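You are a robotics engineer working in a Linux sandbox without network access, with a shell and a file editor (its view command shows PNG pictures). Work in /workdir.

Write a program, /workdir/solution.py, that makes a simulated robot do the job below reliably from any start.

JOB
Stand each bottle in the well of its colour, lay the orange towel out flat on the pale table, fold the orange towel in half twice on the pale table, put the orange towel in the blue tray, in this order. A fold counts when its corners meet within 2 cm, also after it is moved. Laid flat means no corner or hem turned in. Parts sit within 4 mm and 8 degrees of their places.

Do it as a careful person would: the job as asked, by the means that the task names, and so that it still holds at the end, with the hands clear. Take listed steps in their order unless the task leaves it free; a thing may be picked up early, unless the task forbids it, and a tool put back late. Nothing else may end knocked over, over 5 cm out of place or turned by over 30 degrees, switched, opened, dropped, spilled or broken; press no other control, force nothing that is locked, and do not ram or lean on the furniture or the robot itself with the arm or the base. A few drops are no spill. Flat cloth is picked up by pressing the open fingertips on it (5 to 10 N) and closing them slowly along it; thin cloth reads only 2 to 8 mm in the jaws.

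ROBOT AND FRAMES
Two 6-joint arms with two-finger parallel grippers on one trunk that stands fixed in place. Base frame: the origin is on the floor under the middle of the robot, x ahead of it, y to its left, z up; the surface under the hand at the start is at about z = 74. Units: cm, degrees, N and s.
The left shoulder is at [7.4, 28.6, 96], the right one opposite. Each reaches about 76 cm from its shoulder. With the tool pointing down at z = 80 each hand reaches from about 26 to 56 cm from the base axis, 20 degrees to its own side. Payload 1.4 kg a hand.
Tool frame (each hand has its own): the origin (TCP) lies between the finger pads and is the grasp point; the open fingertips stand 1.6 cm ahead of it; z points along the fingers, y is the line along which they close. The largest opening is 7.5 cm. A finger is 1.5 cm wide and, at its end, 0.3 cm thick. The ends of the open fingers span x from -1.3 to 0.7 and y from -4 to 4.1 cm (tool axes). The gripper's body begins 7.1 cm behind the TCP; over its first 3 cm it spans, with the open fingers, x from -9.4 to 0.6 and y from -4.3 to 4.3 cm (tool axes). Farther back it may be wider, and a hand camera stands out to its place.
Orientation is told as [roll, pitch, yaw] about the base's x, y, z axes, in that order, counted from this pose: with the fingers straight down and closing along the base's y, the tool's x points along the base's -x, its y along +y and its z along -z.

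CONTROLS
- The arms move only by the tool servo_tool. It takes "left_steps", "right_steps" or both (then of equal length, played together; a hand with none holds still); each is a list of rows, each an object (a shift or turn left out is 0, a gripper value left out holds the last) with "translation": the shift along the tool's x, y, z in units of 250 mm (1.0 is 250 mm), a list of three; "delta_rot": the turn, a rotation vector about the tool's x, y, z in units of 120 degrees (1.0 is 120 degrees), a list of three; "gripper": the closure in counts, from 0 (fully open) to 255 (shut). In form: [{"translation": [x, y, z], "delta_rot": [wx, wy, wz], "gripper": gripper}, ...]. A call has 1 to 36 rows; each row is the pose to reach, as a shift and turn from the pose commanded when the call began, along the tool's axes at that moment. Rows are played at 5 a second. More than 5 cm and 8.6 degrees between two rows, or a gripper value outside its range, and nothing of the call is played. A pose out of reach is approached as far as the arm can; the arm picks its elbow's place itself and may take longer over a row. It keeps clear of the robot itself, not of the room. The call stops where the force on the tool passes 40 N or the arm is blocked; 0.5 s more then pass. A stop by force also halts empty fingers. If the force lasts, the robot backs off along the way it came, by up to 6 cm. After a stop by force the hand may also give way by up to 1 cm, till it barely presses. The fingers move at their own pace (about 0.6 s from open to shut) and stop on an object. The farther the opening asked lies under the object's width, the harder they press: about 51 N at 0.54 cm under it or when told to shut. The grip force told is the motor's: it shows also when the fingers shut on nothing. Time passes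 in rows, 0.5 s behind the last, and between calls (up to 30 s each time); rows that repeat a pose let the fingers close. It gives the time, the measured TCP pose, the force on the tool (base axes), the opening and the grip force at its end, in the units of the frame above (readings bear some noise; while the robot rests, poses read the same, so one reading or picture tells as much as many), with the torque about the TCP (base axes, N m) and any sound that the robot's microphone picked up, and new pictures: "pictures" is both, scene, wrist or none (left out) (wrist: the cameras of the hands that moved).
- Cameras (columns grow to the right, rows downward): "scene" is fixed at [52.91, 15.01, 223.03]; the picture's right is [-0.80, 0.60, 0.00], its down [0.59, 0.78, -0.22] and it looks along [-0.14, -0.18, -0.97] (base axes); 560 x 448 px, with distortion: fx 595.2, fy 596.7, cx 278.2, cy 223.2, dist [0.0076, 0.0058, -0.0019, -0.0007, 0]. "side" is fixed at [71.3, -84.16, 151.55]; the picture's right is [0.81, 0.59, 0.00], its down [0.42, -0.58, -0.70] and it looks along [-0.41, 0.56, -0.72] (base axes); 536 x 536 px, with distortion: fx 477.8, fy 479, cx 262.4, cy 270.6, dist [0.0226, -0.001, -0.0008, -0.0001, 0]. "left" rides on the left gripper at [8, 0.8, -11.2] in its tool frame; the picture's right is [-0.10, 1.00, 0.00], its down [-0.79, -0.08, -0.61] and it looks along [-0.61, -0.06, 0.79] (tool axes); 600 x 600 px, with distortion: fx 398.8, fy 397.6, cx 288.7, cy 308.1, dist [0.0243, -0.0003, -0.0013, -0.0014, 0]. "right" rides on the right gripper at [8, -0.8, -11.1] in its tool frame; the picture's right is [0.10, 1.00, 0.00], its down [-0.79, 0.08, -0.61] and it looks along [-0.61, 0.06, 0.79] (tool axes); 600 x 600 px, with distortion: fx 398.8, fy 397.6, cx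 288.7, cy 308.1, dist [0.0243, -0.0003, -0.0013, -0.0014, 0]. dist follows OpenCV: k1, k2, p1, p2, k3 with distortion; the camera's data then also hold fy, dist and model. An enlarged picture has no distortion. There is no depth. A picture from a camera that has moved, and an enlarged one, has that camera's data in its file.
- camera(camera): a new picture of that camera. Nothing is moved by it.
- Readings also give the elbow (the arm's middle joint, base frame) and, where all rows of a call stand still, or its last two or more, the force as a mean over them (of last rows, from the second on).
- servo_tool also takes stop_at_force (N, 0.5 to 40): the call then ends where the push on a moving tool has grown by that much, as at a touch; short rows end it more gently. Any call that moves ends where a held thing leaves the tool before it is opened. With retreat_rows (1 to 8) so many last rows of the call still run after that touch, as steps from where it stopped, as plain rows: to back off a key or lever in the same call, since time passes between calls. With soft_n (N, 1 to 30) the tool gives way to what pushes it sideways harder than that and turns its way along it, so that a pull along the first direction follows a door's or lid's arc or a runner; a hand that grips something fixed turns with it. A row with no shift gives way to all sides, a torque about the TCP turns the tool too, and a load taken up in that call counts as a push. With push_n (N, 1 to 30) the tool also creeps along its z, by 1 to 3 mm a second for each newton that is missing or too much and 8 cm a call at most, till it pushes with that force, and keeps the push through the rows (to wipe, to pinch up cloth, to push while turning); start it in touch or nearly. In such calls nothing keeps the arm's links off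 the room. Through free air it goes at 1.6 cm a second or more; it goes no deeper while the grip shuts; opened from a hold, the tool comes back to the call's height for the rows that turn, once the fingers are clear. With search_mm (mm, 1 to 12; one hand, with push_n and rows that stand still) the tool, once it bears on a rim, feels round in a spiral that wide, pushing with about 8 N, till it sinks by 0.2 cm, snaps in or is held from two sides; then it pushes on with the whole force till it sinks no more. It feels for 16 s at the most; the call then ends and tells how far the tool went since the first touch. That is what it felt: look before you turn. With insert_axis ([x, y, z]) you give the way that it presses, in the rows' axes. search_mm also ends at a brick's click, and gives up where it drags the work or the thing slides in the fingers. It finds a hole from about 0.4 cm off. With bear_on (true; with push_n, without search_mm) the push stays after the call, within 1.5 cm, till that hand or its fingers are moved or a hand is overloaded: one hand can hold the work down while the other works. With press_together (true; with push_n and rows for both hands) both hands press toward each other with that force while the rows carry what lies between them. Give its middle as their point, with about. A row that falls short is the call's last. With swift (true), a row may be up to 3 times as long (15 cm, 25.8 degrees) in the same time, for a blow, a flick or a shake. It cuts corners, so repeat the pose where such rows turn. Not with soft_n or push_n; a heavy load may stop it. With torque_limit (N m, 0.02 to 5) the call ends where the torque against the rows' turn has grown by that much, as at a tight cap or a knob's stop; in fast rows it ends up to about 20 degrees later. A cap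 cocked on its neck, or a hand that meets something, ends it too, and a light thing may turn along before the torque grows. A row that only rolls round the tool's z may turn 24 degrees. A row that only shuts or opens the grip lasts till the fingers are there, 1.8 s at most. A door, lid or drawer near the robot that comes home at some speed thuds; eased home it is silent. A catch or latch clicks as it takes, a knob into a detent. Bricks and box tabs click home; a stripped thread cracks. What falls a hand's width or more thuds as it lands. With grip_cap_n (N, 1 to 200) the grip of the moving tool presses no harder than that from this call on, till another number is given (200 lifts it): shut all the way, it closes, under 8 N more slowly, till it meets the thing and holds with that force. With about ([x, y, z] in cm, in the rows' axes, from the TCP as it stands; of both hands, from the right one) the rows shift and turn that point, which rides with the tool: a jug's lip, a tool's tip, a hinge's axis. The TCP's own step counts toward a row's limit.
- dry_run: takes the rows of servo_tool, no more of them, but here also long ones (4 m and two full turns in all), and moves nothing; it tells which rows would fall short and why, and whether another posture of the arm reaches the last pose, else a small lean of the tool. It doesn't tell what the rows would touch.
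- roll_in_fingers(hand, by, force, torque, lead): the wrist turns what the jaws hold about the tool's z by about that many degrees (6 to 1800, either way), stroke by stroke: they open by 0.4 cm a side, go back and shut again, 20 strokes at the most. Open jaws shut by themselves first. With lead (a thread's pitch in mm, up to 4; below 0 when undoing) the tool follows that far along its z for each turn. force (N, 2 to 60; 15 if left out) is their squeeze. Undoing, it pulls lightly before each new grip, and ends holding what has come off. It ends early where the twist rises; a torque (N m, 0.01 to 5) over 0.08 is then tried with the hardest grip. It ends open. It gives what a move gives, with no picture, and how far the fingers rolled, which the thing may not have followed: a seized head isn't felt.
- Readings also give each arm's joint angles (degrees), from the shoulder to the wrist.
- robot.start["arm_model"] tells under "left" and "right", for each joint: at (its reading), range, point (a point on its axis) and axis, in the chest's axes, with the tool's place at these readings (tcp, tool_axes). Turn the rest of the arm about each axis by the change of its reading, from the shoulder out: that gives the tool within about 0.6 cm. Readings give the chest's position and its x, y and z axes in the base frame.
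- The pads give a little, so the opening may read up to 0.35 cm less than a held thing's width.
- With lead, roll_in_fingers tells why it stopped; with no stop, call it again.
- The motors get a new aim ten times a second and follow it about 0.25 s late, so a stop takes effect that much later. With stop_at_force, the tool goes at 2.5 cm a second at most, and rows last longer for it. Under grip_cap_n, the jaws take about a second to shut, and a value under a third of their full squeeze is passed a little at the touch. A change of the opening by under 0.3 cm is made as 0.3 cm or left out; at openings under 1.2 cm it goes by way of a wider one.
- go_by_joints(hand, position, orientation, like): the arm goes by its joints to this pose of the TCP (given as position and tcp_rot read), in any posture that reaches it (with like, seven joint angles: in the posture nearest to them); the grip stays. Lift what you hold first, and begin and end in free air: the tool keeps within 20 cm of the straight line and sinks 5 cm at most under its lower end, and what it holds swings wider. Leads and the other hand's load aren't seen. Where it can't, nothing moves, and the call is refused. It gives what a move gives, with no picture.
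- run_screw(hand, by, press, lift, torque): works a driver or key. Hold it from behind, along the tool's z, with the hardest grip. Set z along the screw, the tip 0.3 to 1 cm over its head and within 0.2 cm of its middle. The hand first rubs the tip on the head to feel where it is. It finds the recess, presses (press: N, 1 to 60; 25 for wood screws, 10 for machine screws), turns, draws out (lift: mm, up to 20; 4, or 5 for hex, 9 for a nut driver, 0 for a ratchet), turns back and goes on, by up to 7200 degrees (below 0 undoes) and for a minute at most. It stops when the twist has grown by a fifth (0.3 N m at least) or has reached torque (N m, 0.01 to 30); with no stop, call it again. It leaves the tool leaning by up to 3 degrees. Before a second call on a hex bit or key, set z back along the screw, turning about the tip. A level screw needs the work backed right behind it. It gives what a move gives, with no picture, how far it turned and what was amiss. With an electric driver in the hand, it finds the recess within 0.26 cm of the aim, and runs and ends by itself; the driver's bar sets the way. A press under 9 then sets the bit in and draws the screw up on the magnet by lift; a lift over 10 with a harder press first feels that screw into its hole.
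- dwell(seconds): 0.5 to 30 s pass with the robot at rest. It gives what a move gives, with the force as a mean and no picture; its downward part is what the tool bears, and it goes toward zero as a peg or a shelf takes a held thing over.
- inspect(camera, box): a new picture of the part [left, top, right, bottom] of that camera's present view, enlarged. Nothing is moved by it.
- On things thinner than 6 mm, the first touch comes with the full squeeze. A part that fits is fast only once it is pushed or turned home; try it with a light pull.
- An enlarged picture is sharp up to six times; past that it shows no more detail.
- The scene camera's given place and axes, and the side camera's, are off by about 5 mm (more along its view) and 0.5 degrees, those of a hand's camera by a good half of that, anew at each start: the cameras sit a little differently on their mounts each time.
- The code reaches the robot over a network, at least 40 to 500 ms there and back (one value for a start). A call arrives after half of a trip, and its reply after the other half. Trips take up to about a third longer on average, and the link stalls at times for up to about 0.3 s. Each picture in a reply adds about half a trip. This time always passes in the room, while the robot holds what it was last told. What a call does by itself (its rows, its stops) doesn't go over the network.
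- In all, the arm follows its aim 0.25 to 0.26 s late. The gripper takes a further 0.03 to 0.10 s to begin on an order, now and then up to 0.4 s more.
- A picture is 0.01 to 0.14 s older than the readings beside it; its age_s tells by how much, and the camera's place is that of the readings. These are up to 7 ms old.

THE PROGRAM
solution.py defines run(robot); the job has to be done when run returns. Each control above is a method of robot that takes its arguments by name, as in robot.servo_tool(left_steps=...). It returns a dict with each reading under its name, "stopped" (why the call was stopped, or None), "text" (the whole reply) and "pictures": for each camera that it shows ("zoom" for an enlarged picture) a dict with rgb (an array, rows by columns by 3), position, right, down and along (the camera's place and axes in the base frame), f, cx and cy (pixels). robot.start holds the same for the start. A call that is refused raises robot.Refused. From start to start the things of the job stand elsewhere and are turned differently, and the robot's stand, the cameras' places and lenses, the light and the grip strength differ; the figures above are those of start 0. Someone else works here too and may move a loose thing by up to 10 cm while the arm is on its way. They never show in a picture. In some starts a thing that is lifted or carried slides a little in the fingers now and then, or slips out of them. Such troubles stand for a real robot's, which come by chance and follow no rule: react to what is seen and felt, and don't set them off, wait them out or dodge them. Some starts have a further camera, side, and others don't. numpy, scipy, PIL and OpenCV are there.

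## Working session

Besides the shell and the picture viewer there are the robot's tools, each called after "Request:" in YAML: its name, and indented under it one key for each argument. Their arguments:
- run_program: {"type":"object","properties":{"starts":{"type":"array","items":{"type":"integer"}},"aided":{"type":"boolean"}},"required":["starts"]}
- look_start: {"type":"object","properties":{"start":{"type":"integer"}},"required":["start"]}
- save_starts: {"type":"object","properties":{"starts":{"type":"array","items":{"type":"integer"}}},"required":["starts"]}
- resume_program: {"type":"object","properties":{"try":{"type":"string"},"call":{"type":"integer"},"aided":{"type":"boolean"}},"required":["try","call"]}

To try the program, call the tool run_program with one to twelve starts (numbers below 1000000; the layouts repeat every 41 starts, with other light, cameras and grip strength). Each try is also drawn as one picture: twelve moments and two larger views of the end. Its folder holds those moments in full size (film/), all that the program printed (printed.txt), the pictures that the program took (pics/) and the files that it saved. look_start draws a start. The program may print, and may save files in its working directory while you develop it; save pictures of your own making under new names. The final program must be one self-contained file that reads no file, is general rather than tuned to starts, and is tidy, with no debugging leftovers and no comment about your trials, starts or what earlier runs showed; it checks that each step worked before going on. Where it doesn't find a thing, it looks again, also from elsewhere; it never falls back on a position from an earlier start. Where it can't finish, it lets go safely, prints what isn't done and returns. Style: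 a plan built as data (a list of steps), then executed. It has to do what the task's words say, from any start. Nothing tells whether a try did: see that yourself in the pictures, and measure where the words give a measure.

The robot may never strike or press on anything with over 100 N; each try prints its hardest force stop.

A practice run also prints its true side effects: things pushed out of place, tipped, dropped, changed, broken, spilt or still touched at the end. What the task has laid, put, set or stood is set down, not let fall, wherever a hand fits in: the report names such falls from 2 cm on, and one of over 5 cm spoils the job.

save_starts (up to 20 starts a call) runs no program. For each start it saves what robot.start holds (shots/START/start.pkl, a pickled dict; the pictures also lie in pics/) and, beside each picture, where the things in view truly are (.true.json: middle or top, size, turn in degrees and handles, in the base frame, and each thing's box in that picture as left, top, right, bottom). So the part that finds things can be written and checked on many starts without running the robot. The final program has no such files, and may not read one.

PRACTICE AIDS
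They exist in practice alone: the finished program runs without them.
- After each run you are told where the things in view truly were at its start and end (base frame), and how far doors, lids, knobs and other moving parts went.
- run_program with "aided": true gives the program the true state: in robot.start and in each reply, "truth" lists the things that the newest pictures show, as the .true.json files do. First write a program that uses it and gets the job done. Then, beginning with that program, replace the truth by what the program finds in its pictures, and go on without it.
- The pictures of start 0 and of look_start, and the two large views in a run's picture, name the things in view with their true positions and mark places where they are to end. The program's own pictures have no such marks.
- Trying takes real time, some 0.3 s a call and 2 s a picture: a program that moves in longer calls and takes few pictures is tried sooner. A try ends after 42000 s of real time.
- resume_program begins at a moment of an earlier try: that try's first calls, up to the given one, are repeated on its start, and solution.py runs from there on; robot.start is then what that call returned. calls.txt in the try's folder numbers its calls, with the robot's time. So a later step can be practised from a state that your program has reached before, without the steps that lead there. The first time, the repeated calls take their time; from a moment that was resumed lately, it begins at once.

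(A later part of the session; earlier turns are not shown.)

Request:
run_program:
  starts: [1,11,12,13,3,5,6,7,9,10,2,4]
  aided: true

```text
start 1: the program ran to its end; ended at 434 s after 197 calls; force stops 0; side effects: none; picture: runs/079_start1/film.png
truly, at the start (base frame, cm): white bottle holder middle [42.2, 18.8, 76.3], turned 99.0 degrees; green treatment bottle middle [22.5, 14.3, 75.4], turned -95.0 degrees; blue treatment bottle middle [33.1, 31.7, 78.9], turned -95.0 degrees; yellow treatment bottle middle [32.4, 14.5, 78.9], turned 77.0 degrees; purple treatment bottle middle [23.4, 23.0, 75.4], turned -79.0 degrees; red treatment bottle middle [32.7, 26.5, 78.9], turned -95.0 degrees; orange towel middle [45.4, -12.2, 76.6], its own corners [[54.3, -11.2, 74.3], [49.4, -0.2, 74.3], [42.5, 0.2, 75.2], [36.4, -21.6, 74.3]], 23% lying open; pale table top [55.0, -29.2, 74.0], turned 90.0 degrees; towel tray top [41.8, -51.8, 74.4], turned -81.0 degrees; small project board middle [37.7, 20.8, 74.4], turned -95.0 degrees
truly, at the end (base frame, cm): white bottle holder middle [42.2, 18.8, 76.3], turned 99.0 degrees; green treatment bottle middle [22.5, 14.3, 75.4], turned -95.0 degrees; blue treatment bottle middle [33.1, 31.7, 78.9], turned -95.0 degrees; yellow treatment bottle middle [32.4, 14.5, 78.9], turned 77.0 degrees; purple treatment bottle middle [23.4, 23.0, 75.4], turned -79.0 degrees; red treatment bottle middle [32.7, 26.5, 78.9], turned -95.0 degrees; orange towel middle [35.3, -12.9, 75.5], its own corners [[26.4, -22.4, 74.4], [43.2, -21.6, 74.8], [53.7, -7.9, 75.5], [29.2, -14.2, 74.3]], 32% lying open; pale table top [55.0, -29.2, 74.0], turned 90.0 degrees; towel tray top [41.8, -51.8, 74.4], turned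 -81.0 degrees; small project board middle [37.7, 20.8, 74.4], turned -95.0 degrees; blue tray middle [41.8, -51.8, 75.7], turned -81.0 degrees
capped

start 11: the program ran to its end; ended at 436 s after 212 calls; force stops 1, the hardest at 43 N; side effects: none; picture: runs/079_start11/film.png
truly, at the start (base frame, cm): white bottle holder middle [42.6, 19.4, 76.3], turned -87.0 degrees; green treatment bottle middle [28.9, 15.6, 78.9], turned -141.0 degrees; blue treatment bottle middle [31.6, 30.8, 78.9], turned 25.0 degrees; yellow treatment bottle middle [32.7, 8.4, 78.9], turned -87.0 degrees; purple treatment bottle middle [36.7, 17.8, 78.9], turned 15.0 degrees; red treatment bottle middle [30.2, 23.9, 78.9], turned 21.0 degrees; orange towel middle [38.7, -17.5, 76.5], its own corners [[47.2, -16.7, 74.3], [39.1, -7.1, 74.3], [38.0, -8.1, 76.3], [30.3, -28.1, 74.3]], 23% lying open; pale table top [55.0, -29.2, 74.0], turned 90.0 degrees; towel tray top [48.2, -51.1, 74.4], turned -78.0 degrees; small project board middle [37.6, 19.1, 74.4], turned -87.0 degrees
truly, at the end (base frame, cm): white bottle holder middle [42.6, 19.4, 76.3], turned -87.0 degrees; green treatment bottle middle [28.9, 15.6, 78.9], turned -141.0 degrees; blue treatment bottle middle [31.6, 30.8, 78.9], turned 25.0 degrees; yellow treatment bottle middle [32.5, 8.4, 78.9], turned -96.0 degrees; purple treatment bottle middle [36.7, 17.8, 78.9], turned 15.0 degrees; red treatment bottle middle [30.2, 23.9, 78.9], turned 21.0 degrees; orange towel middle [41.9, -17.0, 75.5], its own corners [[30.2, -19.6, 74.4], [56.4, -20.8, 75.1], [47.7, -3.7, 74.3], [25.9, -17.0, 74.3]], 38% lying open; pale table top [55.0, -29.2, 74.0], turned 90.0 degrees; towel tray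 top [48.2, -51.1, 74.4], turned -78.0 degrees; blue tray middle [48.2, -51.1, 75.7], turned -78.0 degrees; small project board middle [37.6, 19.1, 74.4], turned -87.0 degrees
capped

start 12: the program ran to its end; ended at 409 s after 173 calls; force stops 0; side effects: towel tray was pushed out of place; picture: runs/079_start12/film.png
truly, at the start (base frame, cm): white bottle holder middle [44.7, 19.0, 76.3], turned -92.0 degrees; green treatment bottle middle [34.0, 14.2, 78.9], turned -92.0 degrees; blue treatment bottle middle [35.8, 36.8, 75.4], turned -174.0 degrees; yellow treatment bottle middle [33.8, 9.0, 78.9], turned -92.0 degrees; purple treatment bottle middle [34.2, 19.4, 78.9], turned -92.0 degrees; red treatment bottle middle [25.9, 32.1, 75.4], turned -93.0 degrees; orange towel middle [43.6, -19.0, 76.2], its own corners [[52.9, -18.7, 74.3], [46.9, -7.7, 74.3], [40.5, -5.7, 74.7], [32.1, -26.5, 74.5]], 29% lying open; pale table top [55.0, -29.2, 74.0], turned 90.0 degrees; towel tray top [37.3, -43.7, 74.4], turned -111.0 degrees; blue tray middle [37.3, -43.7, 75.7], turned -111.0 degrees; small project board middle [39.7, 19.2, 74.4], turned -92.0 degrees
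truly, at the end (base frame, cm): white bottle holder middle [44.7, 19.0, 76.3], turned -92.0 degrees; green treatment bottle middle [34.0, 14.2, 78.9], turned -92.0 degrees; blue treatment bottle middle [35.8, 36.8, 75.4], turned -174.0 degrees; yellow treatment bottle middle [33.8, 9.0, 78.9], turned -92.0 degrees; purple treatment bottle middle [34.2, 19.4, 78.9], turned -92.0 degrees; red treatment bottle middle [25.9, 32.1, 75.4], turned -93.0 degrees; orange towel middle [46.3, -10.4, 75.2], its own corners [[56.3, -4.0, 74.3], [64.2, -6.1, 74.4], [35.4, -7.3, 74.3], [30.0, -29.8, 74.3]], 43% lying open; pale table top [55.0, -29.2, 74.0], turned 90.0 degrees; towel tray top [34.9, -49.3, 74.4], turned -111.0 degrees; blue tray middle [34.9, -49.3, 75.7], turned -111.0 degrees; small project board middle [39.7, 19.2, 74.4], turned -92.0 degrees
lay the towel out flat: the left hand missed the hanging towel's end
lay the towel out flat: no tip of the towel is in reach
lay the towel out flat: no tip of the towel is in reach
capped

start 13: the program ran to its end; ended at 323 s after 158 calls; force stops 0; side effects: none; picture: runs/079_start13/film.png
truly, at the start (base frame, cm): white bottle holder middle [43.4, 20.4, 76.3], turned -91.0 degrees; green treatment bottle middle [34.6, 20.2, 78.9], turned -92.0 degrees; blue treatment bottle middle [24.7, 17.2, 75.4], turned 82.0 degrees; yellow treatment bottle middle [37.7, 25.5, 78.9], turned -84.0 degrees; purple treatment bottle middle [23.6, 27.2, 75.4], turned 89.0 degrees; red treatment bottle middle [29.8, 32.6, 78.9], turned 13.0 degrees; orange towel middle [43.4, -13.8, 76.3], its own corners [[53.1, -15.5, 74.3], [47.8, -4.5, 74.3], [40.6, -0.3, 75.6], [30.6, -23.1, 74.5]], 30%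 lying open; pale table top [55.0, -29.2, 74.0], turned 90.0 degrees; towel tray top [39.0, -45.3, 74.4], turned -96.0 degrees; small project board middle [38.4, 20.5, 74.4], turned -91.0 degrees; blue tray middle [39.0, -45.3, 75.7], turned -96.0 degrees
truly, at the end (base frame, cm): white bottle holder middle [43.4, 20.4, 76.3], turned -91.0 degrees; green treatment bottle middle [34.6, 20.2, 78.9], turned -92.0 degrees; blue treatment bottle middle [24.7, 17.2, 75.4], turned 82.0 degrees; yellow treatment bottle middle [37.7, 25.5, 78.9], turned -84.0 degrees; purple treatment bottle middle [23.6, 27.2, 75.4], turned 89.0 degrees; red treatment bottle middle [29.8, 32.6, 78.9], turned 13.0 degrees; orange towel middle [39.6, -10.9, 75.2], its own corners [[25.9, -16.5, 74.3], [46.2, -7.9, 74.3], [57.3, -2.3, 74.3], [30.9, -12.7, 74.3]], 38% lying open; pale table top [55.0, -29.2, 74.0], turned 90.0 degrees; towel tray top [39.0, -45.3, 74.4], turned -96.0 degrees; small project board middle [38.4, 20.5, 74.4], turned -91.0 degrees; blue tray middle [39.0, -45.3, 75.7], turned -96.0 degrees
capped

start 3: the program ran to its end; ended at 558 s after 280 calls; force stops 0; side effects: none; picture: runs/079_start3/film.png
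truly, at the start (base frame, cm): white bottle holder middle [40.6, 24.0, 76.3], turned -78.0 degrees; green treatment bottle middle [36.4, 7.2, 78.9], turned 128.0 degrees; blue treatment bottle middle [28.3, 33.6, 75.4], turned -8.0 degrees; yellow treatment bottle middle [28.9, 14.8, 78.9], turned 100.0 degrees; purple treatment bottle middle [42.7, 7.7, 78.9], turned 132.0 degrees; red treatment bottle middle [30.5, 21.4, 78.9], turned -98.0 degrees; orange towel middle [38.9, -24.3, 76.2], its own corners [[48.3, -25.7, 74.3], [42.6, -15.4, 74.3], [36.8, -11.0, 74.3], [25.9, -32.5, 74.5]], 29% lying open; pale table top [55.0, -34.3, 74.0], turned 90.0 degrees; towel tray top [47.6, -54.4, 74.4], turned -116.0 degrees; small project board middle [35.2, 15.5, 74.4], turned -98.0 degrees; blue tray middle [47.6, -54.4, 75.7], turned -116.0 degrees
truly, at the end (base frame, cm): white bottle holder middle [40.6, 24.0, 76.3], turned -78.0 degrees; green treatment bottle middle [36.3, 7.2, 78.9], turned 133.0 degrees; blue treatment bottle middle [28.3, 33.6, 75.4], turned -8.0 degrees; yellow treatment bottle middle [28.9, 14.8, 78.9], turned 100.0 degrees; purple treatment bottle middle [39.9, 4.5, 76.4], turned 149.0 degrees; red treatment bottle middle [30.5, 21.4, 78.9], turned -98.0 degrees; orange towel middle [45.2, -20.4, 74.3], its own corners [[64.5, -38.9, 75.1], [69.7, -10.4, 75.6], [25.6, -2.2, 74.3], [21.1, -30.4, 75.0]], 100% lying open; pale table top [55.0, -34.3, 74.0], turned 90.0 degrees; towel tray top [47.6, -54.4, 74.4], turned -116.0 degrees; small project board middle [35.2, 15.5, 74.4], turned -98.0 degrees
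fold the towel in half: out of reach
fold the towel in half: out of reach
fold the towel in half: out of reach
fold the towel in half: out of reach
fold the towel in half: out of reach
fold the towel in half: out of reach
fold the towel in half: out of reach
fold the towel in half: out of reach
fold the towel in half: out of reach
fold the towel in half: out of reach
fold the towel in half: out of reach
fold the towel in half: out of reach
fold the towel in half: out of reach
fold the towel in half: out of reach
capped

start 5: the program ran to its end; ended at 476 s after 214 calls; force stops 0; side effects: towel tray was pushed out of place; picture: runs/079_start5/film.png
truly, at the start (base frame, cm): white bottle holder middle [46.7, 17.2, 76.3], turned 84.0 degrees; green treatment bottle middle [37.3, 15.7, 78.9], turned -4.0 degrees; blue treatment bottle middle [29.0, 34.2, 78.9], turned 99.0 degrees; yellow treatment bottle middle [23.8, 18.9, 75.4], turned 87.0 degrees; purple treatment bottle middle [32.3, 5.8, 75.4], turned 1.0 degrees; red treatment bottle middle [22.9, 27.0, 75.4], turned -88.0 degrees; orange towel middle [43.9, -14.3, 76.3], its own corners [[53.4, -16.0, 74.3], [47.9, -5.4, 74.3], [41.7, -1.5, 74.3], [32.6, -25.2, 74.4]], 29% lying open; pale table top [55.0, -29.2, 74.0], turned 90.0 degrees; towel tray top [40.7, -42.1, 74.4], turned -84.0 degrees; small project board middle [38.2, 22.9, 74.4], turned -89.0 degrees; blue tray middle [40.7, -42.1, 75.7], turned -84.0 degrees
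truly, at the end (base frame, cm): white bottle holder middle [46.7, 17.2, 76.3], turned 84.0 degrees; green treatment bottle middle [37.3, 15.7, 78.9], turned -4.0 degrees; blue treatment bottle middle [29.0, 34.2, 78.9], turned 99.0 degrees; yellow treatment bottle middle [23.8, 18.9, 75.4], turned 87.0 degrees; purple treatment bottle middle [32.3, 5.8, 75.4], turned 1.0 degrees; red treatment bottle middle [22.9, 27.0, 75.4], turned -88.0 degrees; orange towel middle [38.5, -15.6, 75.1], its own corners [[24.3, -22.0, 74.3], [49.7, -20.7, 74.3], [53.2, -10.0, 74.3], [29.3, -14.8, 74.5]], 39% lying open; pale table top [55.0, -29.2, 74.0], turned 90.0 degrees; towel tray top [41.2, -49.4, 74.4], turned -84.0 degrees; small project board middle [38.2, 22.9, 74.4], turned -89.0 degrees; blue tray middle [41.2, -49.4, 75.7], turned -84.0 degrees
capped

start 6: the program ran to its end; ended at 501 s after 252 calls; force stops 0; side effects: none; picture: runs/079_start6/film.png
truly, at the start (base frame, cm): white bottle holder middle [46.3, 24.2, 76.3], turned 96.0 degrees; green treatment bottle middle [36.6, 36.8, 78.9], turned 87.0 degrees; blue treatment bottle middle [36.1, 49.4, 75.5], turned 172.0 degrees; yellow treatment bottle middle [35.8, 21.3, 78.9], turned -87.0 degrees; purple treatment bottle middle [44.2, 42.6, 78.9], turned 178.0 degrees; red treatment bottle middle [37.2, 43.8, 78.9], turned -112.0 degrees; orange towel middle [46.3, -8.6, 76.3], its own corners [[55.5, -7.9, 74.3], [47.2, 1.2, 74.3], [38.4, 1.6, 78.1], [38.9, -21.4, 74.4]], 27% lying open; pale table top [55.0, -19.2, 74.0], turned 90.0 degrees; towel tray top [45.7, -39.9, 74.4], turned -110.0 degrees; small project board middle [40.7, 32.0, 74.4], turned -87.0 degrees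; blue tray middle [45.7, -39.9, 75.7], turned -110.0 degrees
truly, at the end (base frame, cm): white bottle holder middle [46.3, 24.2, 76.3], turned 96.0 degrees; green treatment bottle middle [36.6, 36.8, 78.9], turned 87.0 degrees; blue treatment bottle middle [36.1, 49.4, 75.5], turned 172.0 degrees; yellow treatment bottle middle [35.8, 21.3, 78.9], turned -87.0 degrees; purple treatment bottle middle [44.2, 42.6, 78.9], turned 178.0 degrees; red treatment bottle middle [37.2, 43.8, 78.9], turned -112.0 degrees; orange towel middle [44.1, -10.2, 75.5], its own corners [[60.1, -6.6, 74.3], [38.0, -0.7, 75.3], [36.0, -19.5, 74.6], [60.2, -8.9, 75.0]], 33% lying open; pale table top [55.0, -19.2, 74.0], turned 90.0 degrees; towel tray top [45.0, -41.8, 74.4], turned -110.0 degrees; blue tray middle [45.0, -41.8, 75.7], turned -110.0 degrees; small project board middle [40.7, 32.0, 74.4], turned -87.0 degrees; folded teal t-shirt middle [37.9, -81.9, 76.9], turned -89.0 degrees; folded teal t-shirt middle [39.6, -81.4, 74.9], turned -91.0 degrees
capped

start 7: the program ran to its end; ended at 488 s after 225 calls; force stops 2, the hardest at 98 N; side effects: none; picture: runs/079_start7/film.png
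truly, at the start (base frame, cm): white bottle holder middle [42.7, 35.1, 76.3], turned -106.0 degrees; green treatment bottle middle [45.7, 15.0, 78.9], turned -13.0 degrees; blue treatment bottle middle [23.2, 35.1, 75.4], turned -89.0 degrees; yellow treatment bottle middle [23.2, 19.1, 75.4], turned 93.0 degrees; purple treatment bottle middle [34.3, 10.3, 78.9], turned -41.0 degrees; red treatment bottle middle [32.0, 28.0, 78.9], turned -87.0 degrees; orange towel middle [42.6, -12.8, 76.1], its own corners [[52.1, -14.5, 74.3], [46.8, -3.7, 74.3], [40.5, 0.1, 76.6], [30.2, -21.7, 74.5]], 30% lying open; pale table top [55.0, -29.2, 74.0], turned 90.0 degrees; towel tray top [38.4, -48.6, 74.4], turned -89.0 degrees; small project board middle [37.8, 23.1, 74.4], turned -87.0 degrees; blue tray middle [38.4, -48.6, 75.7], turned -89.0 degrees
truly, at the end (base frame, cm): white bottle holder middle [42.7, 35.1, 76.3], turned -106.0 degrees; green treatment bottle middle [45.7, 15.0, 78.9], turned -13.0 degrees; blue treatment bottle middle [23.2, 35.1, 75.4], turned -89.0 degrees; yellow treatment bottle middle [23.2, 19.1, 75.4], turned 93.0 degrees; purple treatment bottle middle [34.3, 10.3, 78.9], turned -41.0 degrees; red treatment bottle middle [32.0, 28.0, 78.9], turned -87.0 degrees; orange towel middle [45.1, -10.9, 76.3], its own corners [[49.7, -12.8, 74.8], [49.0, -18.2, 74.3], [38.7, -21.9, 74.6], [28.5, -2.9, 74.8]], 33% lying open; pale table top [55.0, -29.2, 74.0], turned 90.0 degrees; towel tray top [38.4, -48.6, 74.4], turned -89.0 degrees; blue tray middle [38.4, -48.6, 75.7], turned -89.0 degrees; small project board middle [37.8, 23.1, 74.4], turned -87.0 degrees
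capped

start 9: the program ran to its end; ended at 346 s after 140 calls; force stops 0; side effects: drip towel is still touched; picture: runs/079_start9/film.png
truly, at the start (base frame, cm): white bottle holder middle [39.9, 16.7, 76.3], turned -88.0 degrees; green treatment bottle middle [29.6, 11.1, 78.9], turned -88.0 degrees; blue treatment bottle middle [25.7, 20.1, 78.9], turned -21.0 degrees; yellow treatment bottle middle [30.8, 3.9, 78.9], turned 156.0 degrees; purple treatment bottle middle [31.0, 19.9, 78.9], turned 99.0 degrees; red treatment bottle middle [20.6, 8.6, 75.4], turned 91.0 degrees; orange towel middle [32.2, -23.2, 76.2], its own corners [[41.1, -23.7, 74.3], [34.7, -13.2, 74.3], [26.4, -10.9, 77.2], [22.1, -33.0, 74.3]], 29% lying open; pale table top [50.0, -34.3, 74.0], turned 90.0 degrees; towel tray top [37.1, -58.0, 74.4], turned -65.0 degrees; small project board middle [34.9, 16.5, 74.4], turned -88.0 degrees; blue tray middle [37.1, -58.0, 75.7], turned -65.0 degrees
truly, at the end (base frame, cm): white bottle holder middle [39.9, 16.7, 76.3], turned -88.0 degrees; green treatment bottle middle [29.6, 11.1, 78.9], turned -88.0 degrees; blue treatment bottle middle [25.7, 20.1, 78.9], turned -21.0 degrees; yellow treatment bottle middle [30.8, 3.9, 78.9], turned 156.0 degrees; purple treatment bottle middle [31.0, 19.9, 78.9], turned 99.0 degrees; red treatment bottle middle [20.6, 8.6, 75.4], turned 91.0 degrees; orange towel middle [61.3, -9.3, 75.9], its own corners [[54.3, -2.4, 74.6], [55.2, -2.3, 75.2], [58.4, -31.1, 74.8], [55.6, -20.1, 77.0]], 30% lying open; pale table top [50.0, -34.3, 74.0], turned 90.0 degrees; towel tray top [37.1, -58.0, 74.4], turned -65.0 degrees; small project board middle [34.9, 16.5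, 74.4], turned -88.0 degrees; blue tray middle [37.1, -58.0, 75.7], turned -65.0 degrees
capped

start 10: the program ran to its end; ended at 394 s after 187 calls; force stops 0; side effects: none; picture: runs/079_start10/film.png
truly, at the start (base frame, cm): white bottle holder middle [45.3, 24.2, 76.3], turned -90.0 degrees; green treatment bottle middle [37.9, 16.4, 78.9], turned -61.0 degrees; blue treatment bottle middle [33.8, 26.9, 78.9], turned -10.0 degrees; yellow treatment bottle middle [26.3, 10.6, 75.5], turned 97.0 degrees; purple treatment bottle middle [26.3, 31.7, 75.4], turned -89.0 degrees; red treatment bottle middle [39.5, 25.5, 78.9], turned -164.0 degrees; orange towel middle [37.0, -18.4, 76.3], its own corners [[46.6, -17.7, 74.3], [39.5, -7.4, 74.3], [29.9, -6.1, 77.4], [27.7, -29.0, 74.5]], 30% lying open; pale table top [55.0, -29.2, 74.0], turned 90.0 degrees; towel tray top [43.9, -53.8, 74.4], turned -79.0 degrees; small project board middle [40.3, 24.2, 74.4], turned -90.0 degrees; blue tray middle [43.9, -53.8, 75.7], turned -79.0 degrees
truly, at the end (base frame, cm): white bottle holder middle [45.3, 24.2, 76.3], turned -90.0 degrees; green treatment bottle middle [37.9, 16.4, 78.9], turned -61.0 degrees; blue treatment bottle middle [33.8, 26.9, 78.9], turned -10.0 degrees; yellow treatment bottle middle [26.3, 10.6, 75.5], turned 97.0 degrees; purple treatment bottle middle [26.3, 31.7, 75.4], turned -89.0 degrees; red treatment bottle middle [39.5, 25.5, 78.9], turned -164.0 degrees; orange towel middle [42.6, -14.5, 75.6], its own corners [[58.7, -17.6, 76.4], [29.7, -15.8, 77.1], [28.5, -9.5, 74.3], [48.0, -16.0, 74.2]], 27% lying open; pale table top [55.0, -29.2, 74.0], turned 90.0 degrees; towel tray top [43.9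, -53.8, 74.4], turned -79.0 degrees; blue tray middle [43.9, -53.8, 75.7], turned -79.0 degrees; small project board middle [40.3, 24.2, 74.4], turned -90.0 degrees
capped

start 2: the program ran to its end; ended at 412 s after 208 calls; force stops 0; side effects: none; picture: runs/079_start2/film.png
truly, at the start (base frame, cm): white bottle holder middle [46.1, 17.3, 76.3], turned -96.0 degrees; green treatment bottle middle [37.7, 18.7, 78.9], turned -87.0 degrees; blue treatment bottle middle [24.8, 32.8, 75.4], turned -86.0 degrees; yellow treatment bottle middle [38.3, 9.1, 78.9], turned 84.0 degrees; purple treatment bottle middle [25.3, 23.3, 75.4], turned -92.0 degrees; red treatment bottle middle [44.6, 33.3, 78.9], turned -111.0 degrees; orange towel middle [39.8, -19.7, 76.1], its own corners [[49.2, -21.7, 74.3], [44.4, -11.1, 74.3], [38.6, -7.0, 76.5], [25.6, -27.2, 74.5]], 30% lying open; pale table top [55.0, -29.2, 74.0], turned 90.0 degrees; towel tray top [39.4, -49.1, 74.4], turned -108.0 degrees; small project board middle [39.7, 21.2, 74.4], turned -86.0 degrees; blue tray middle [39.4, -49.1, 75.7], turned -108.0 degrees
truly, at the end (base frame, cm): white bottle holder middle [46.1, 17.3, 76.3], turned -96.0 degrees; green treatment bottle middle [37.7, 18.7, 78.9], turned -87.0 degrees; blue treatment bottle middle [24.8, 32.8, 75.4], turned -86.0 degrees; yellow treatment bottle middle [38.3, 9.1, 78.9], turned 84.0 degrees; purple treatment bottle middle [25.3, 23.3, 75.4], turned -92.0 degrees; red treatment bottle middle [44.6, 33.3, 78.9], turned -111.0 degrees; orange towel middle [53.8, -14.8, 74.6], its own corners [[58.7, -29.8, 75.2], [63.0, -1.3, 76.9], [39.3, 1.3, 74.3], [36.9, -27.7, 74.3]], 68% lying open; pale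 table top [55.0, -29.2, 74.0], turned 90.0 degrees; towel tray top [39.4, -49.1, 74.4], turned -108.0 degrees; blue tray middle [39.4, -49.1, 75.7], turned -108.0 degrees; small project board middle [39.7, 21.2, 74.4], turned -86.0 degrees
lay the towel out flat: the towel's corners are out of reach
capped

start 4: the program ran to its end; ended at 360 s after 177 calls; force stops 0; side effects: none; picture: runs/079_start4/film.png
truly, at the start (base frame, cm): white bottle holder middle [44.4, 22.1, 76.3], turned -88.0 degrees; green treatment bottle middle [30.7, 33.8, 78.9], turned -176.0 degrees; blue treatment bottle middle [37.3, 33.7, 78.9], turned 178.0 degrees; yellow treatment bottle middle [25.8, 12.1, 75.4], turned -90.0 degrees; purple treatment bottle middle [25.0, 21.0, 75.4], turned -89.0 degrees; red treatment bottle middle [38.7, 18.8, 78.9], turned 2.0 degrees; orange towel middle [48.8, -18.5, 76.2], its own corners [[57.8, -18.0, 74.3], [49.9, -8.6, 74.3], [44.1, -5.4, 75.5], [37.6, -28.9, 74.5]], 30% lying open; pale table top [55.0, -29.2, 74.0], turned 90.0 degrees; towel tray top [39.5, -53.4, 74.4], turned -112.0 degrees; small project board middle [39.4, 22.0, 74.4], turned -88.0 degrees
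truly, at the end (base frame, cm): white bottle holder middle [44.4, 22.1, 76.3], turned -88.0 degrees; green treatment bottle middle [30.7, 33.8, 78.9], turned -176.0 degrees; blue treatment bottle middle [37.3, 33.7, 78.9], turned 178.0 degrees; yellow treatment bottle middle [25.8, 12.1, 75.4], turned -90.0 degrees; purple treatment bottle middle [25.0, 21.0, 75.4], turned -89.0 degrees; red treatment bottle middle [38.7, 18.8, 78.9], turned 2.0 degrees; orange towel middle [43.2, -14.4, 75.3], its own corners [[50.1, -17.2, 74.3], [54.8, -18.3, 74.3], [51.5, -10.5, 75.6], [24.8, -5.9, 74.3]], 40% lying open; pale table top [55.0, -29.2, 74.0], turned 90.0 degrees; towel tray top [39.5, -53.4, 74.4], turned -112.0 degrees; blue tray middle [39.5, -53.4, 75.7], turned -112.0 degrees; small project board middle [39.4, 22.0, 74.4], turned -88.0 degrees
capped
```

```bash
cd /workdir && ls && wc -l src/*.py && ls -d */ | head -50
```

```text
dev
pics
runs
shots
solution.py
src
src_bak050
src_bak055
src_bak056
src_bak058
src_bak059
src_bak060
src_bak061
src_bak062
src_bak063
src_bak066
src_bak068
src_bak069
src_bak070
src_bak071
src_bak072
src_bak074
src_bak076
src_bak077
src_bak078
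start0
viz
     1 src/all.py
    54 src/cyc.py
    79 src/dbg.py
    22 src/e1.py
    22 src/e2.py
    26 src/e3.py
    74 src/lib0.py
   105 src/old_p6.py
   516 src/p1_base.py
   195 src/p2_reach.py
   150 src/p3_calibrate.py
   312 src/p4_see.py
   344 src/p5_bottles.py
   138 src/p6_towel_see.py
   204 src/p7_cloth.py
   655 src/p8_towel.py
    90 src/p9_job.py
    23 src/pat.py
    11 src/pv.py
    13 src/res.py
    57 src/t1.py
    14 src/t10.py
    11 src/t11.py
    23 src/t12.py
    29 src/t13.py
     5 src/t14.py
     9 src/t15.py
    19 src/t16.py
     7 src/t17.py
     5 src/t18.py
     5 src/t19.py
    27 src/t2.py
    30 src/t20.py
    26 src/t21.py
    42 src/t22.py
    40 src/t23.py
    38 src/t24.py
    21 src/t25.py
    19 src/t26.py
    19 src/t27.py
    22 src/t28.py
     5 src/t29.py
    40 src/t3.py
    15 src/t30.py
    42 src/t4.py
    40 src/t5.py
    35 src/t6.py
    37 src/t7.py
    19 src/t8.py
    15 src/t9.py
     2 src/tb.py
    29 src/tcommon.py
    18 src/te.py
    30 src/tfold.py
    51 src/tl.py
     6 src/tp.py
     2 src/tt.py
     2 src/tv.py
     2 src/tw.py
     7 src/var.py
  3899 total
dev/
pics/
runs/
shots/
src/
src_bak050/
src_bak055/
src_bak056/
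src_bak058/
src_bak059/
src_bak060/
src_bak061/
src_bak062/
src_bak063/
src_bak066/
src_bak068/
src_bak069/
src_bak070/
src_bak071/
src_bak072/
src_bak074/
src_bak076/
src_bak077/
src_bak078/
start0/
viz/
```

```bash
cd /workdir && cat src/cyc.py && cat dev/p2.py && python3 dev/p2.py 079 | head -120
```

```text
CAP=340
def all_seated(room): return True
def corners_meet(room): return True
D0=dict(end='near',aside=0,splay=0,depth=5.6,tilt=15,opening=7.4,pitch=20,untwist=0,flip=False,drag=2.0,dabs=())
CYC={
 'mid':{}, 'hem':dict(aside=3.4), 'hemJ':dict(aside=3.4,depth=4.2,opening=6.6), 'diag':dict(aside=2.2,depth=4.0,splay=40),
 'diagU':dict(aside=2.2,depth=4.0,splay=40,untwist=25), 'side':dict(aside=0.9,depth=2.8,splay=70,untwist=40),
 'N':dict(end='far',pitch=-50), 'Nhem':dict(end='far',pitch=-50,aside=3.4), 'Ndiag':dict(end='far',pitch=-50,aside=2.2,depth=4.0,splay=40),
 'midJ':dict(depth=4.2,opening=6.6), 'hem35':dict(aside=3.4,tilt=35,depth=4.0,opening=7.0), 'hem0':dict(aside=3.4,pitch=-15),
 'flip':dict(end='far',pitch=-50,flip=True,aside=2.5,depth=4.4,opening=6.8,dabs=(2.2,3.3)), 'spine':dict(aside=-3.0),
}
def cycle(rig,room,name,line):
    P={**D0,**CYC[name]};hand,obstacles='right',room.obstacles();sheet=fit_sheet(room.towel)
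    ends=[edge_between(sheet.corners[k],sheet.corners[(k+1)%4]) for k in np.argsort(sheet.sides)[:2]]
    end=(min if P['end']=='near' else max)(ends,key=lambda e:e.p[0]+e.p[1]*0.8)
    side=np.sign((np.array(truth('orange towel')['own_corners']).mean(0)-np.array(truth('orange towel')['centre']))@end.R[:,1])
    pinch=Pinch(placed(end,[P['depth'],side*P['aside'],3.3*LAYER]),bearing(end.R[:,0])-side*P['splay'],P['opening'],P['tilt'])
    if P['end']=='far': line=Pose(line.p,line.R@turn('z',180))
    tilt_here=P['tilt']
    if P['end']=='far': pinch=pinch._replace(tilt=8)
    cost,poses=plan_pinches(rig,{hand:pinch},obstacles,2,{hand:joined(Pose(placed(line,[-8,0,8]),line.R),inverted(end))});pose=poses[hand]
    dbg('CYCLE',name,cost,side,yaw_of(pose.R),pose.R[:,2])
    if np.isinf(cost): raise Trouble('out of reach')
    hover(rig,poses,obstacles,pinch.opening);pinch_cloth(rig,{hand:pinch},poses)
    dbg('layers',rig.arms[hand].opening,local(end,rig.arms[hand].tip));dbg_hold(rig)
    d=P['depth'];H=np.hypot(29.3-d,P['aside'])+1.3
    def along(L,places):
        return [({hand:Pose(placed(L,[a,side*P['aside']*(1-0.6*k),h]),L.R@turn('y',-P['pitch']*k)@turn('z',side*P['untwist']*k)@end.R.T@pose.R)},8) for a,h,k in places]
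    far=P['end']=='far';go=9 if far else 14
    carry(rig,along(end,[(d+2,11,0.5),(d+go*.55,21,0.9),(d+go,H+7,1)]),obstacles,speed=10)
    if P['flip']:
        T=-15.5;last=14.7-d
        carry(rig,along(line,[(T,H+5,1)]),obstacles,speed=10,rest=4);dbg_side(rig,18)
        carry(rig,along(line,[(T+.5,H+1.5,1),(T+6,H-3,1)]),obstacles,speed=5)
        carry(rig,along(line,[(last-7.5,14,0.9),(last-2.8,5.5,0.7),(last-1.5,3.6,0.6),(last,3.4,0.6)]),obstacles,speed=6);dbg_hold(rig,True)
        let_go(rig,{hand:line.R[:,0]},obstacles,P['dabs'])
    else:
        last=d-14.7;T=14.7+(0 if far else P['drag']);last-=P['drag']*far
        carry(rig,along(line,[(T,H+5,1)]),obstacles,speed=10,rest=4);dbg_side(rig,18)
        carry(rig,along(line,[(T-.5,H+2,1),(T-8,H-3,0.9)]),obstacles,speed=5)
        carry(rig,along(line,[(last+7.5,14,0.5),(last+2.8,5,0.1),(last+1.5,2.8,0),(last,2.6,0)]),obstacles,speed=6);dbg_side(rig,18)
        let_go(rig,{hand:-line.R@heading(-side*P['splay'])},obstacles,P['dabs'])
    survey_towel(rig,room)
def put_in_tray(rig,room):
    global PICS
    PICS=True;lane=plan_lane(room.obstacles())[1]
    for name,nxt in zip(TUNE['order'],TUNE['order'][1:]+['mid']):
        line=frame([36.5 if CYC[nxt].get('end') else 45 if nxt=='hem35' else 41.5,np.clip(lane.p[1]+15*lane.R[1,0],-20,-9),TABLE_Z],bearing(lane.R[:,0]))
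        if _S['t']>560: break
        try: cycle(rig,room,name,line)
        except Trouble as e:
            dbg('TROUBLE',e);recover_towel(rig,room)
        if area_within(room.towel.points)>480 or fit_sheet(room.towel).sides.max()<26: break
    raise Capped
#!/usr/bin/env python3
# p2.py RUNNO: quartered strip: per end (L free, R held), 2nd hem and footprint corner minus bottom hem: (out over hems, out over the end)
import sys,os,glob,pickle,numpy as np
np.set_printoptions(precision=1,suppress=True,linewidth=220,floatmode='fixed',sign=' ')
def states(d):
    last=None
    with open(d+'/views.pkl','rb') as f:
        while True:
            try: v=pickle.load(f)
            except EOFError: break
            t=v['truth'].get('orange towel')
            if t and v['name']=='scene' and t['top_z']<78.8 and t['lies_open']<0.36:
                if last is None or np.abs(np.array(t['own_corners'])-last).max()>0.35: yield v['n'],t
                last=np.array(t['own_corners'])
def report(d):
    order=None
    for n,t in states(d):
        c,q=np.array(t['own_corners']),np.array(t['corners']);D=np.linalg.norm((c[:,None]-c)[...,:2],axis=-1)
        if np.sort(D[0])[1]>5 or np.sort(D[0])[2]<22: continue
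        ends=[np.argsort(D[0])[:2],np.argsort(D[0])[2:]];mid=q.mean(0)[:2];y=(c[ends[0]].mean(0)-c[ends[1]].mean(0))[:2];y/=np.linalg.norm(y);x=np.array([y[1],-y[0]])
        if (c.mean(0)[:2]-mid)@x<0: ends=ends[::-1];x,y=-x,-y
        if order is None: order=[e[np.argsort(c[e,2])] for e in ends]
        Q=np.c_[(q[:,:2]-mid)@x,(q[:,:2]-mid)@y];out='';worst=0
        k=[np.argmax(Q@[a,b]) for a,b in((1,1),(-1,1),(1,-1),(-1,-1))]
        y=(q[k[1]]-q[k[3]])[:2];y/=np.linalg.norm(y);x=np.array([y[1],-y[0]])
        for name,e,s,kk,ks in zip('LR',order,(1,-1),(k[0],k[2]),(k[1],k[3])):
            P=np.vstack([c[e],q[kk]]);R=np.c_[(P-P[0])[:,:2]@x,s*(P-P[0])[:,:2]@y];g=np.linalg.norm(R[:,None]-R,axis=-1).max()
            out+=' %s %s %s w %.1f gap %.1f |'%(name,R[1],R[2],(q[kk]-q[ks])[:2]@x,g)
        print('  %3d'%n,'tray ' if mid[1]<-30 else 'table',out,'len %.1f %.1f %.1f'%(D[order[0][0],order[1][0]],D[order[0][1],order[1][1]],np.linalg.norm((q[k[0]]-q[k[2]])[:2])),'top %.1f'%(t['top_z']-74))
for d in sorted(sum((glob.glob(f'/workdir/runs/{r}*') for r in sys.argv[1:]),[])):
    print(os.path.basename(d));report(d)
079_start1
  121 table  L [ 0.3 -0.5] [ 0.0  0.0] w 11.6 gap 0.6 | R [ 0.0  0.0] [ 0.0  0.0] w 11.1 gap 0.0 | len 29.4 28.9 29.4 top 3.4
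  140 table  L [ 0.3  0.3] [ 0.3  0.3] w 12.3 gap 0.4 | R [-0.2 -0.1] [ 0.0  0.0] w 12.3 gap 0.2 | len 28.1 28.3 28.4 top 2.9
079_start10
  129 table  L [-0.1 -0.0] [ 0.0  0.0] w 11.5 gap 0.1 | R [-0.7 -0.5] [ 0.0  0.0] w 11.5 gap 0.9 | len 29.6 29.0 29.6 top 3.3
  148 table  L [ 0.4  0.5] [ 0.4  0.5] w 12.7 gap 0.6 | R [-0.4 -0.0] [ 0.0  0.0] w 12.1 gap 0.4 | len 27.6 28.1 28.1 top 3.0
  166 table  L [ 1.1  0.2] [ 2.5  0.9] w 13.1 gap 2.6 | R [-0.6  1.1] [-0.6  1.1] w 10.5 gap 1.2 | len 27.7 29.0 29.7 top 3.4
079_start11
  121 table  L [ 0.1  0.1] [ 0.1  0.1] w 11.2 gap 0.1 | R [ 0.1 -0.4] [ 0.0  0.0] w 11.0 gap 0.4 | len 29.6 29.3 29.7 top 3.3
  141 table  L [ 0.9  0.3] [ 0.0  2.8] w 11.0 gap 2.8 | R [ 0.3 -0.1] [ 0.3 -0.1] w 11.3 gap 0.3 | len 27.0 27.2 29.7 top 3.2
079_start12
079_start13
  120 table  L [ 0.7 -1.0] [ 0.0  0.0] w 11.3 gap 1.2 | R [-0.3  0.2] [ 0.0  0.0] w 10.7 gap 0.4 | len 29.6 28.8 29.6 top 3.3
079_start2
079_start3
079_start4
  121 table  L [ 0.4 -0.7] [ 0.0  0.0] w 11.2 gap 0.8 | R [-0.8  0.5] [ 0.0  0.0] w 11.6 gap 0.9 | len 29.0 28.8 29.0 top 3.3
  140 table  L [ 0.7 -0.7] [-0.8  1.2] w 11.0 gap 2.4 | R [-0.5  0.7] [-0.5  0.7] w 10.9 gap 0.8 | len 27.3 27.4 29.2 top 3.5
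079_start5
  136 table  L [ 0.3 -0.2] [ 0.0  0.0] w 11.1 gap 0.4 | R [-0.1 -0.3] [ 0.0  0.0] w 11.3 gap 0.3 | len 29.1 28.5 29.1 top 3.2
  155 table  L [ 1.4 -0.2] [ 2.3  0.9] w 12.9 gap 2.5 | R [-0.2  0.1] [ 0.0  0.0] w 11.8 gap 0.2 | len 28.3 28.2 29.2 top 3.0
  174 table  L [ 1.4 -0.5] [ 2.1  1.2] w 12.9 gap 2.5 | R [ 0.1  0.5] [ 0.1  0.5] w 11.6 gap 0.5 | len 25.7 25.7 27.5 top 3.6
  192 table  L [ 1.9 -1.6] [ 2.0  1.2] w 12.7 gap 2.8 | R [ 0.4 -1.4] [ 2.4 -0.8] w 11.5 gap 2.5 | len 28.3 25.5 28.7 top 3.4
079_start6
  167 table  L [ 0.6 -0.4] [ 0.6 -0.4] w 11.8 gap 0.7 | R [ 0.0  0.4] [ 0.0  0.4] w 11.3 gap 0.4 | len 29.5 29.6 29.6 top 3.4
  191 table  L [ 3.0 -0.6] [ 3.0 -0.6] w 14.1 gap 3.0 | R [ 1.4 -0.3] [ 1.4 -0.3] w 12.7 gap 1.4 | len 28.4 27.6 27.6 top 3.4
  209 table  L [ 3.4  0.1] [ 3.4  0.1] w 12.9 gap 3.4 | R [ 1.8 -1.6] [ 5.4 -0.2] w 14.2 gap 5.4 | len 28.9 27.5 28.9 top 3.1
  232 table  L [13.8 -5.4] [15.1 -2.7] w 15.1 gap 15.3 | R [ 1.9  2.5] [ 4.9  4.3] w 12.9 gap 6.5 | len 28.2 24.5 28.8 top 3.5
  251 table  L [-18.9  -0.7] [-5.9  7.1] w 9.0 gap 18.9 | R [-2.3  0.4] [ 0.0  0.0] w 12.2 gap 2.3 | len 22.9 26.4 30.0 top 4.4
079_start7
  120 table  L [ 0.4 -0.2] [ 0.4 -0.2] w 11.5 gap 0.4 | R [-0.1 -0.5] [ 0.0  0.0] w 11.2 gap 0.5 | len 29.3 28.6 29.1 top 3.6
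  139 table  L [ 3.8 -1.3] [ 5.9  0.4] w 15.0 gap 5.9 | R [ 0.1  1.5] [ 0.1  1.5] w 10.6 gap 1.5 | len 27.3 27.5 29.5 top 3.4
079_start9
```

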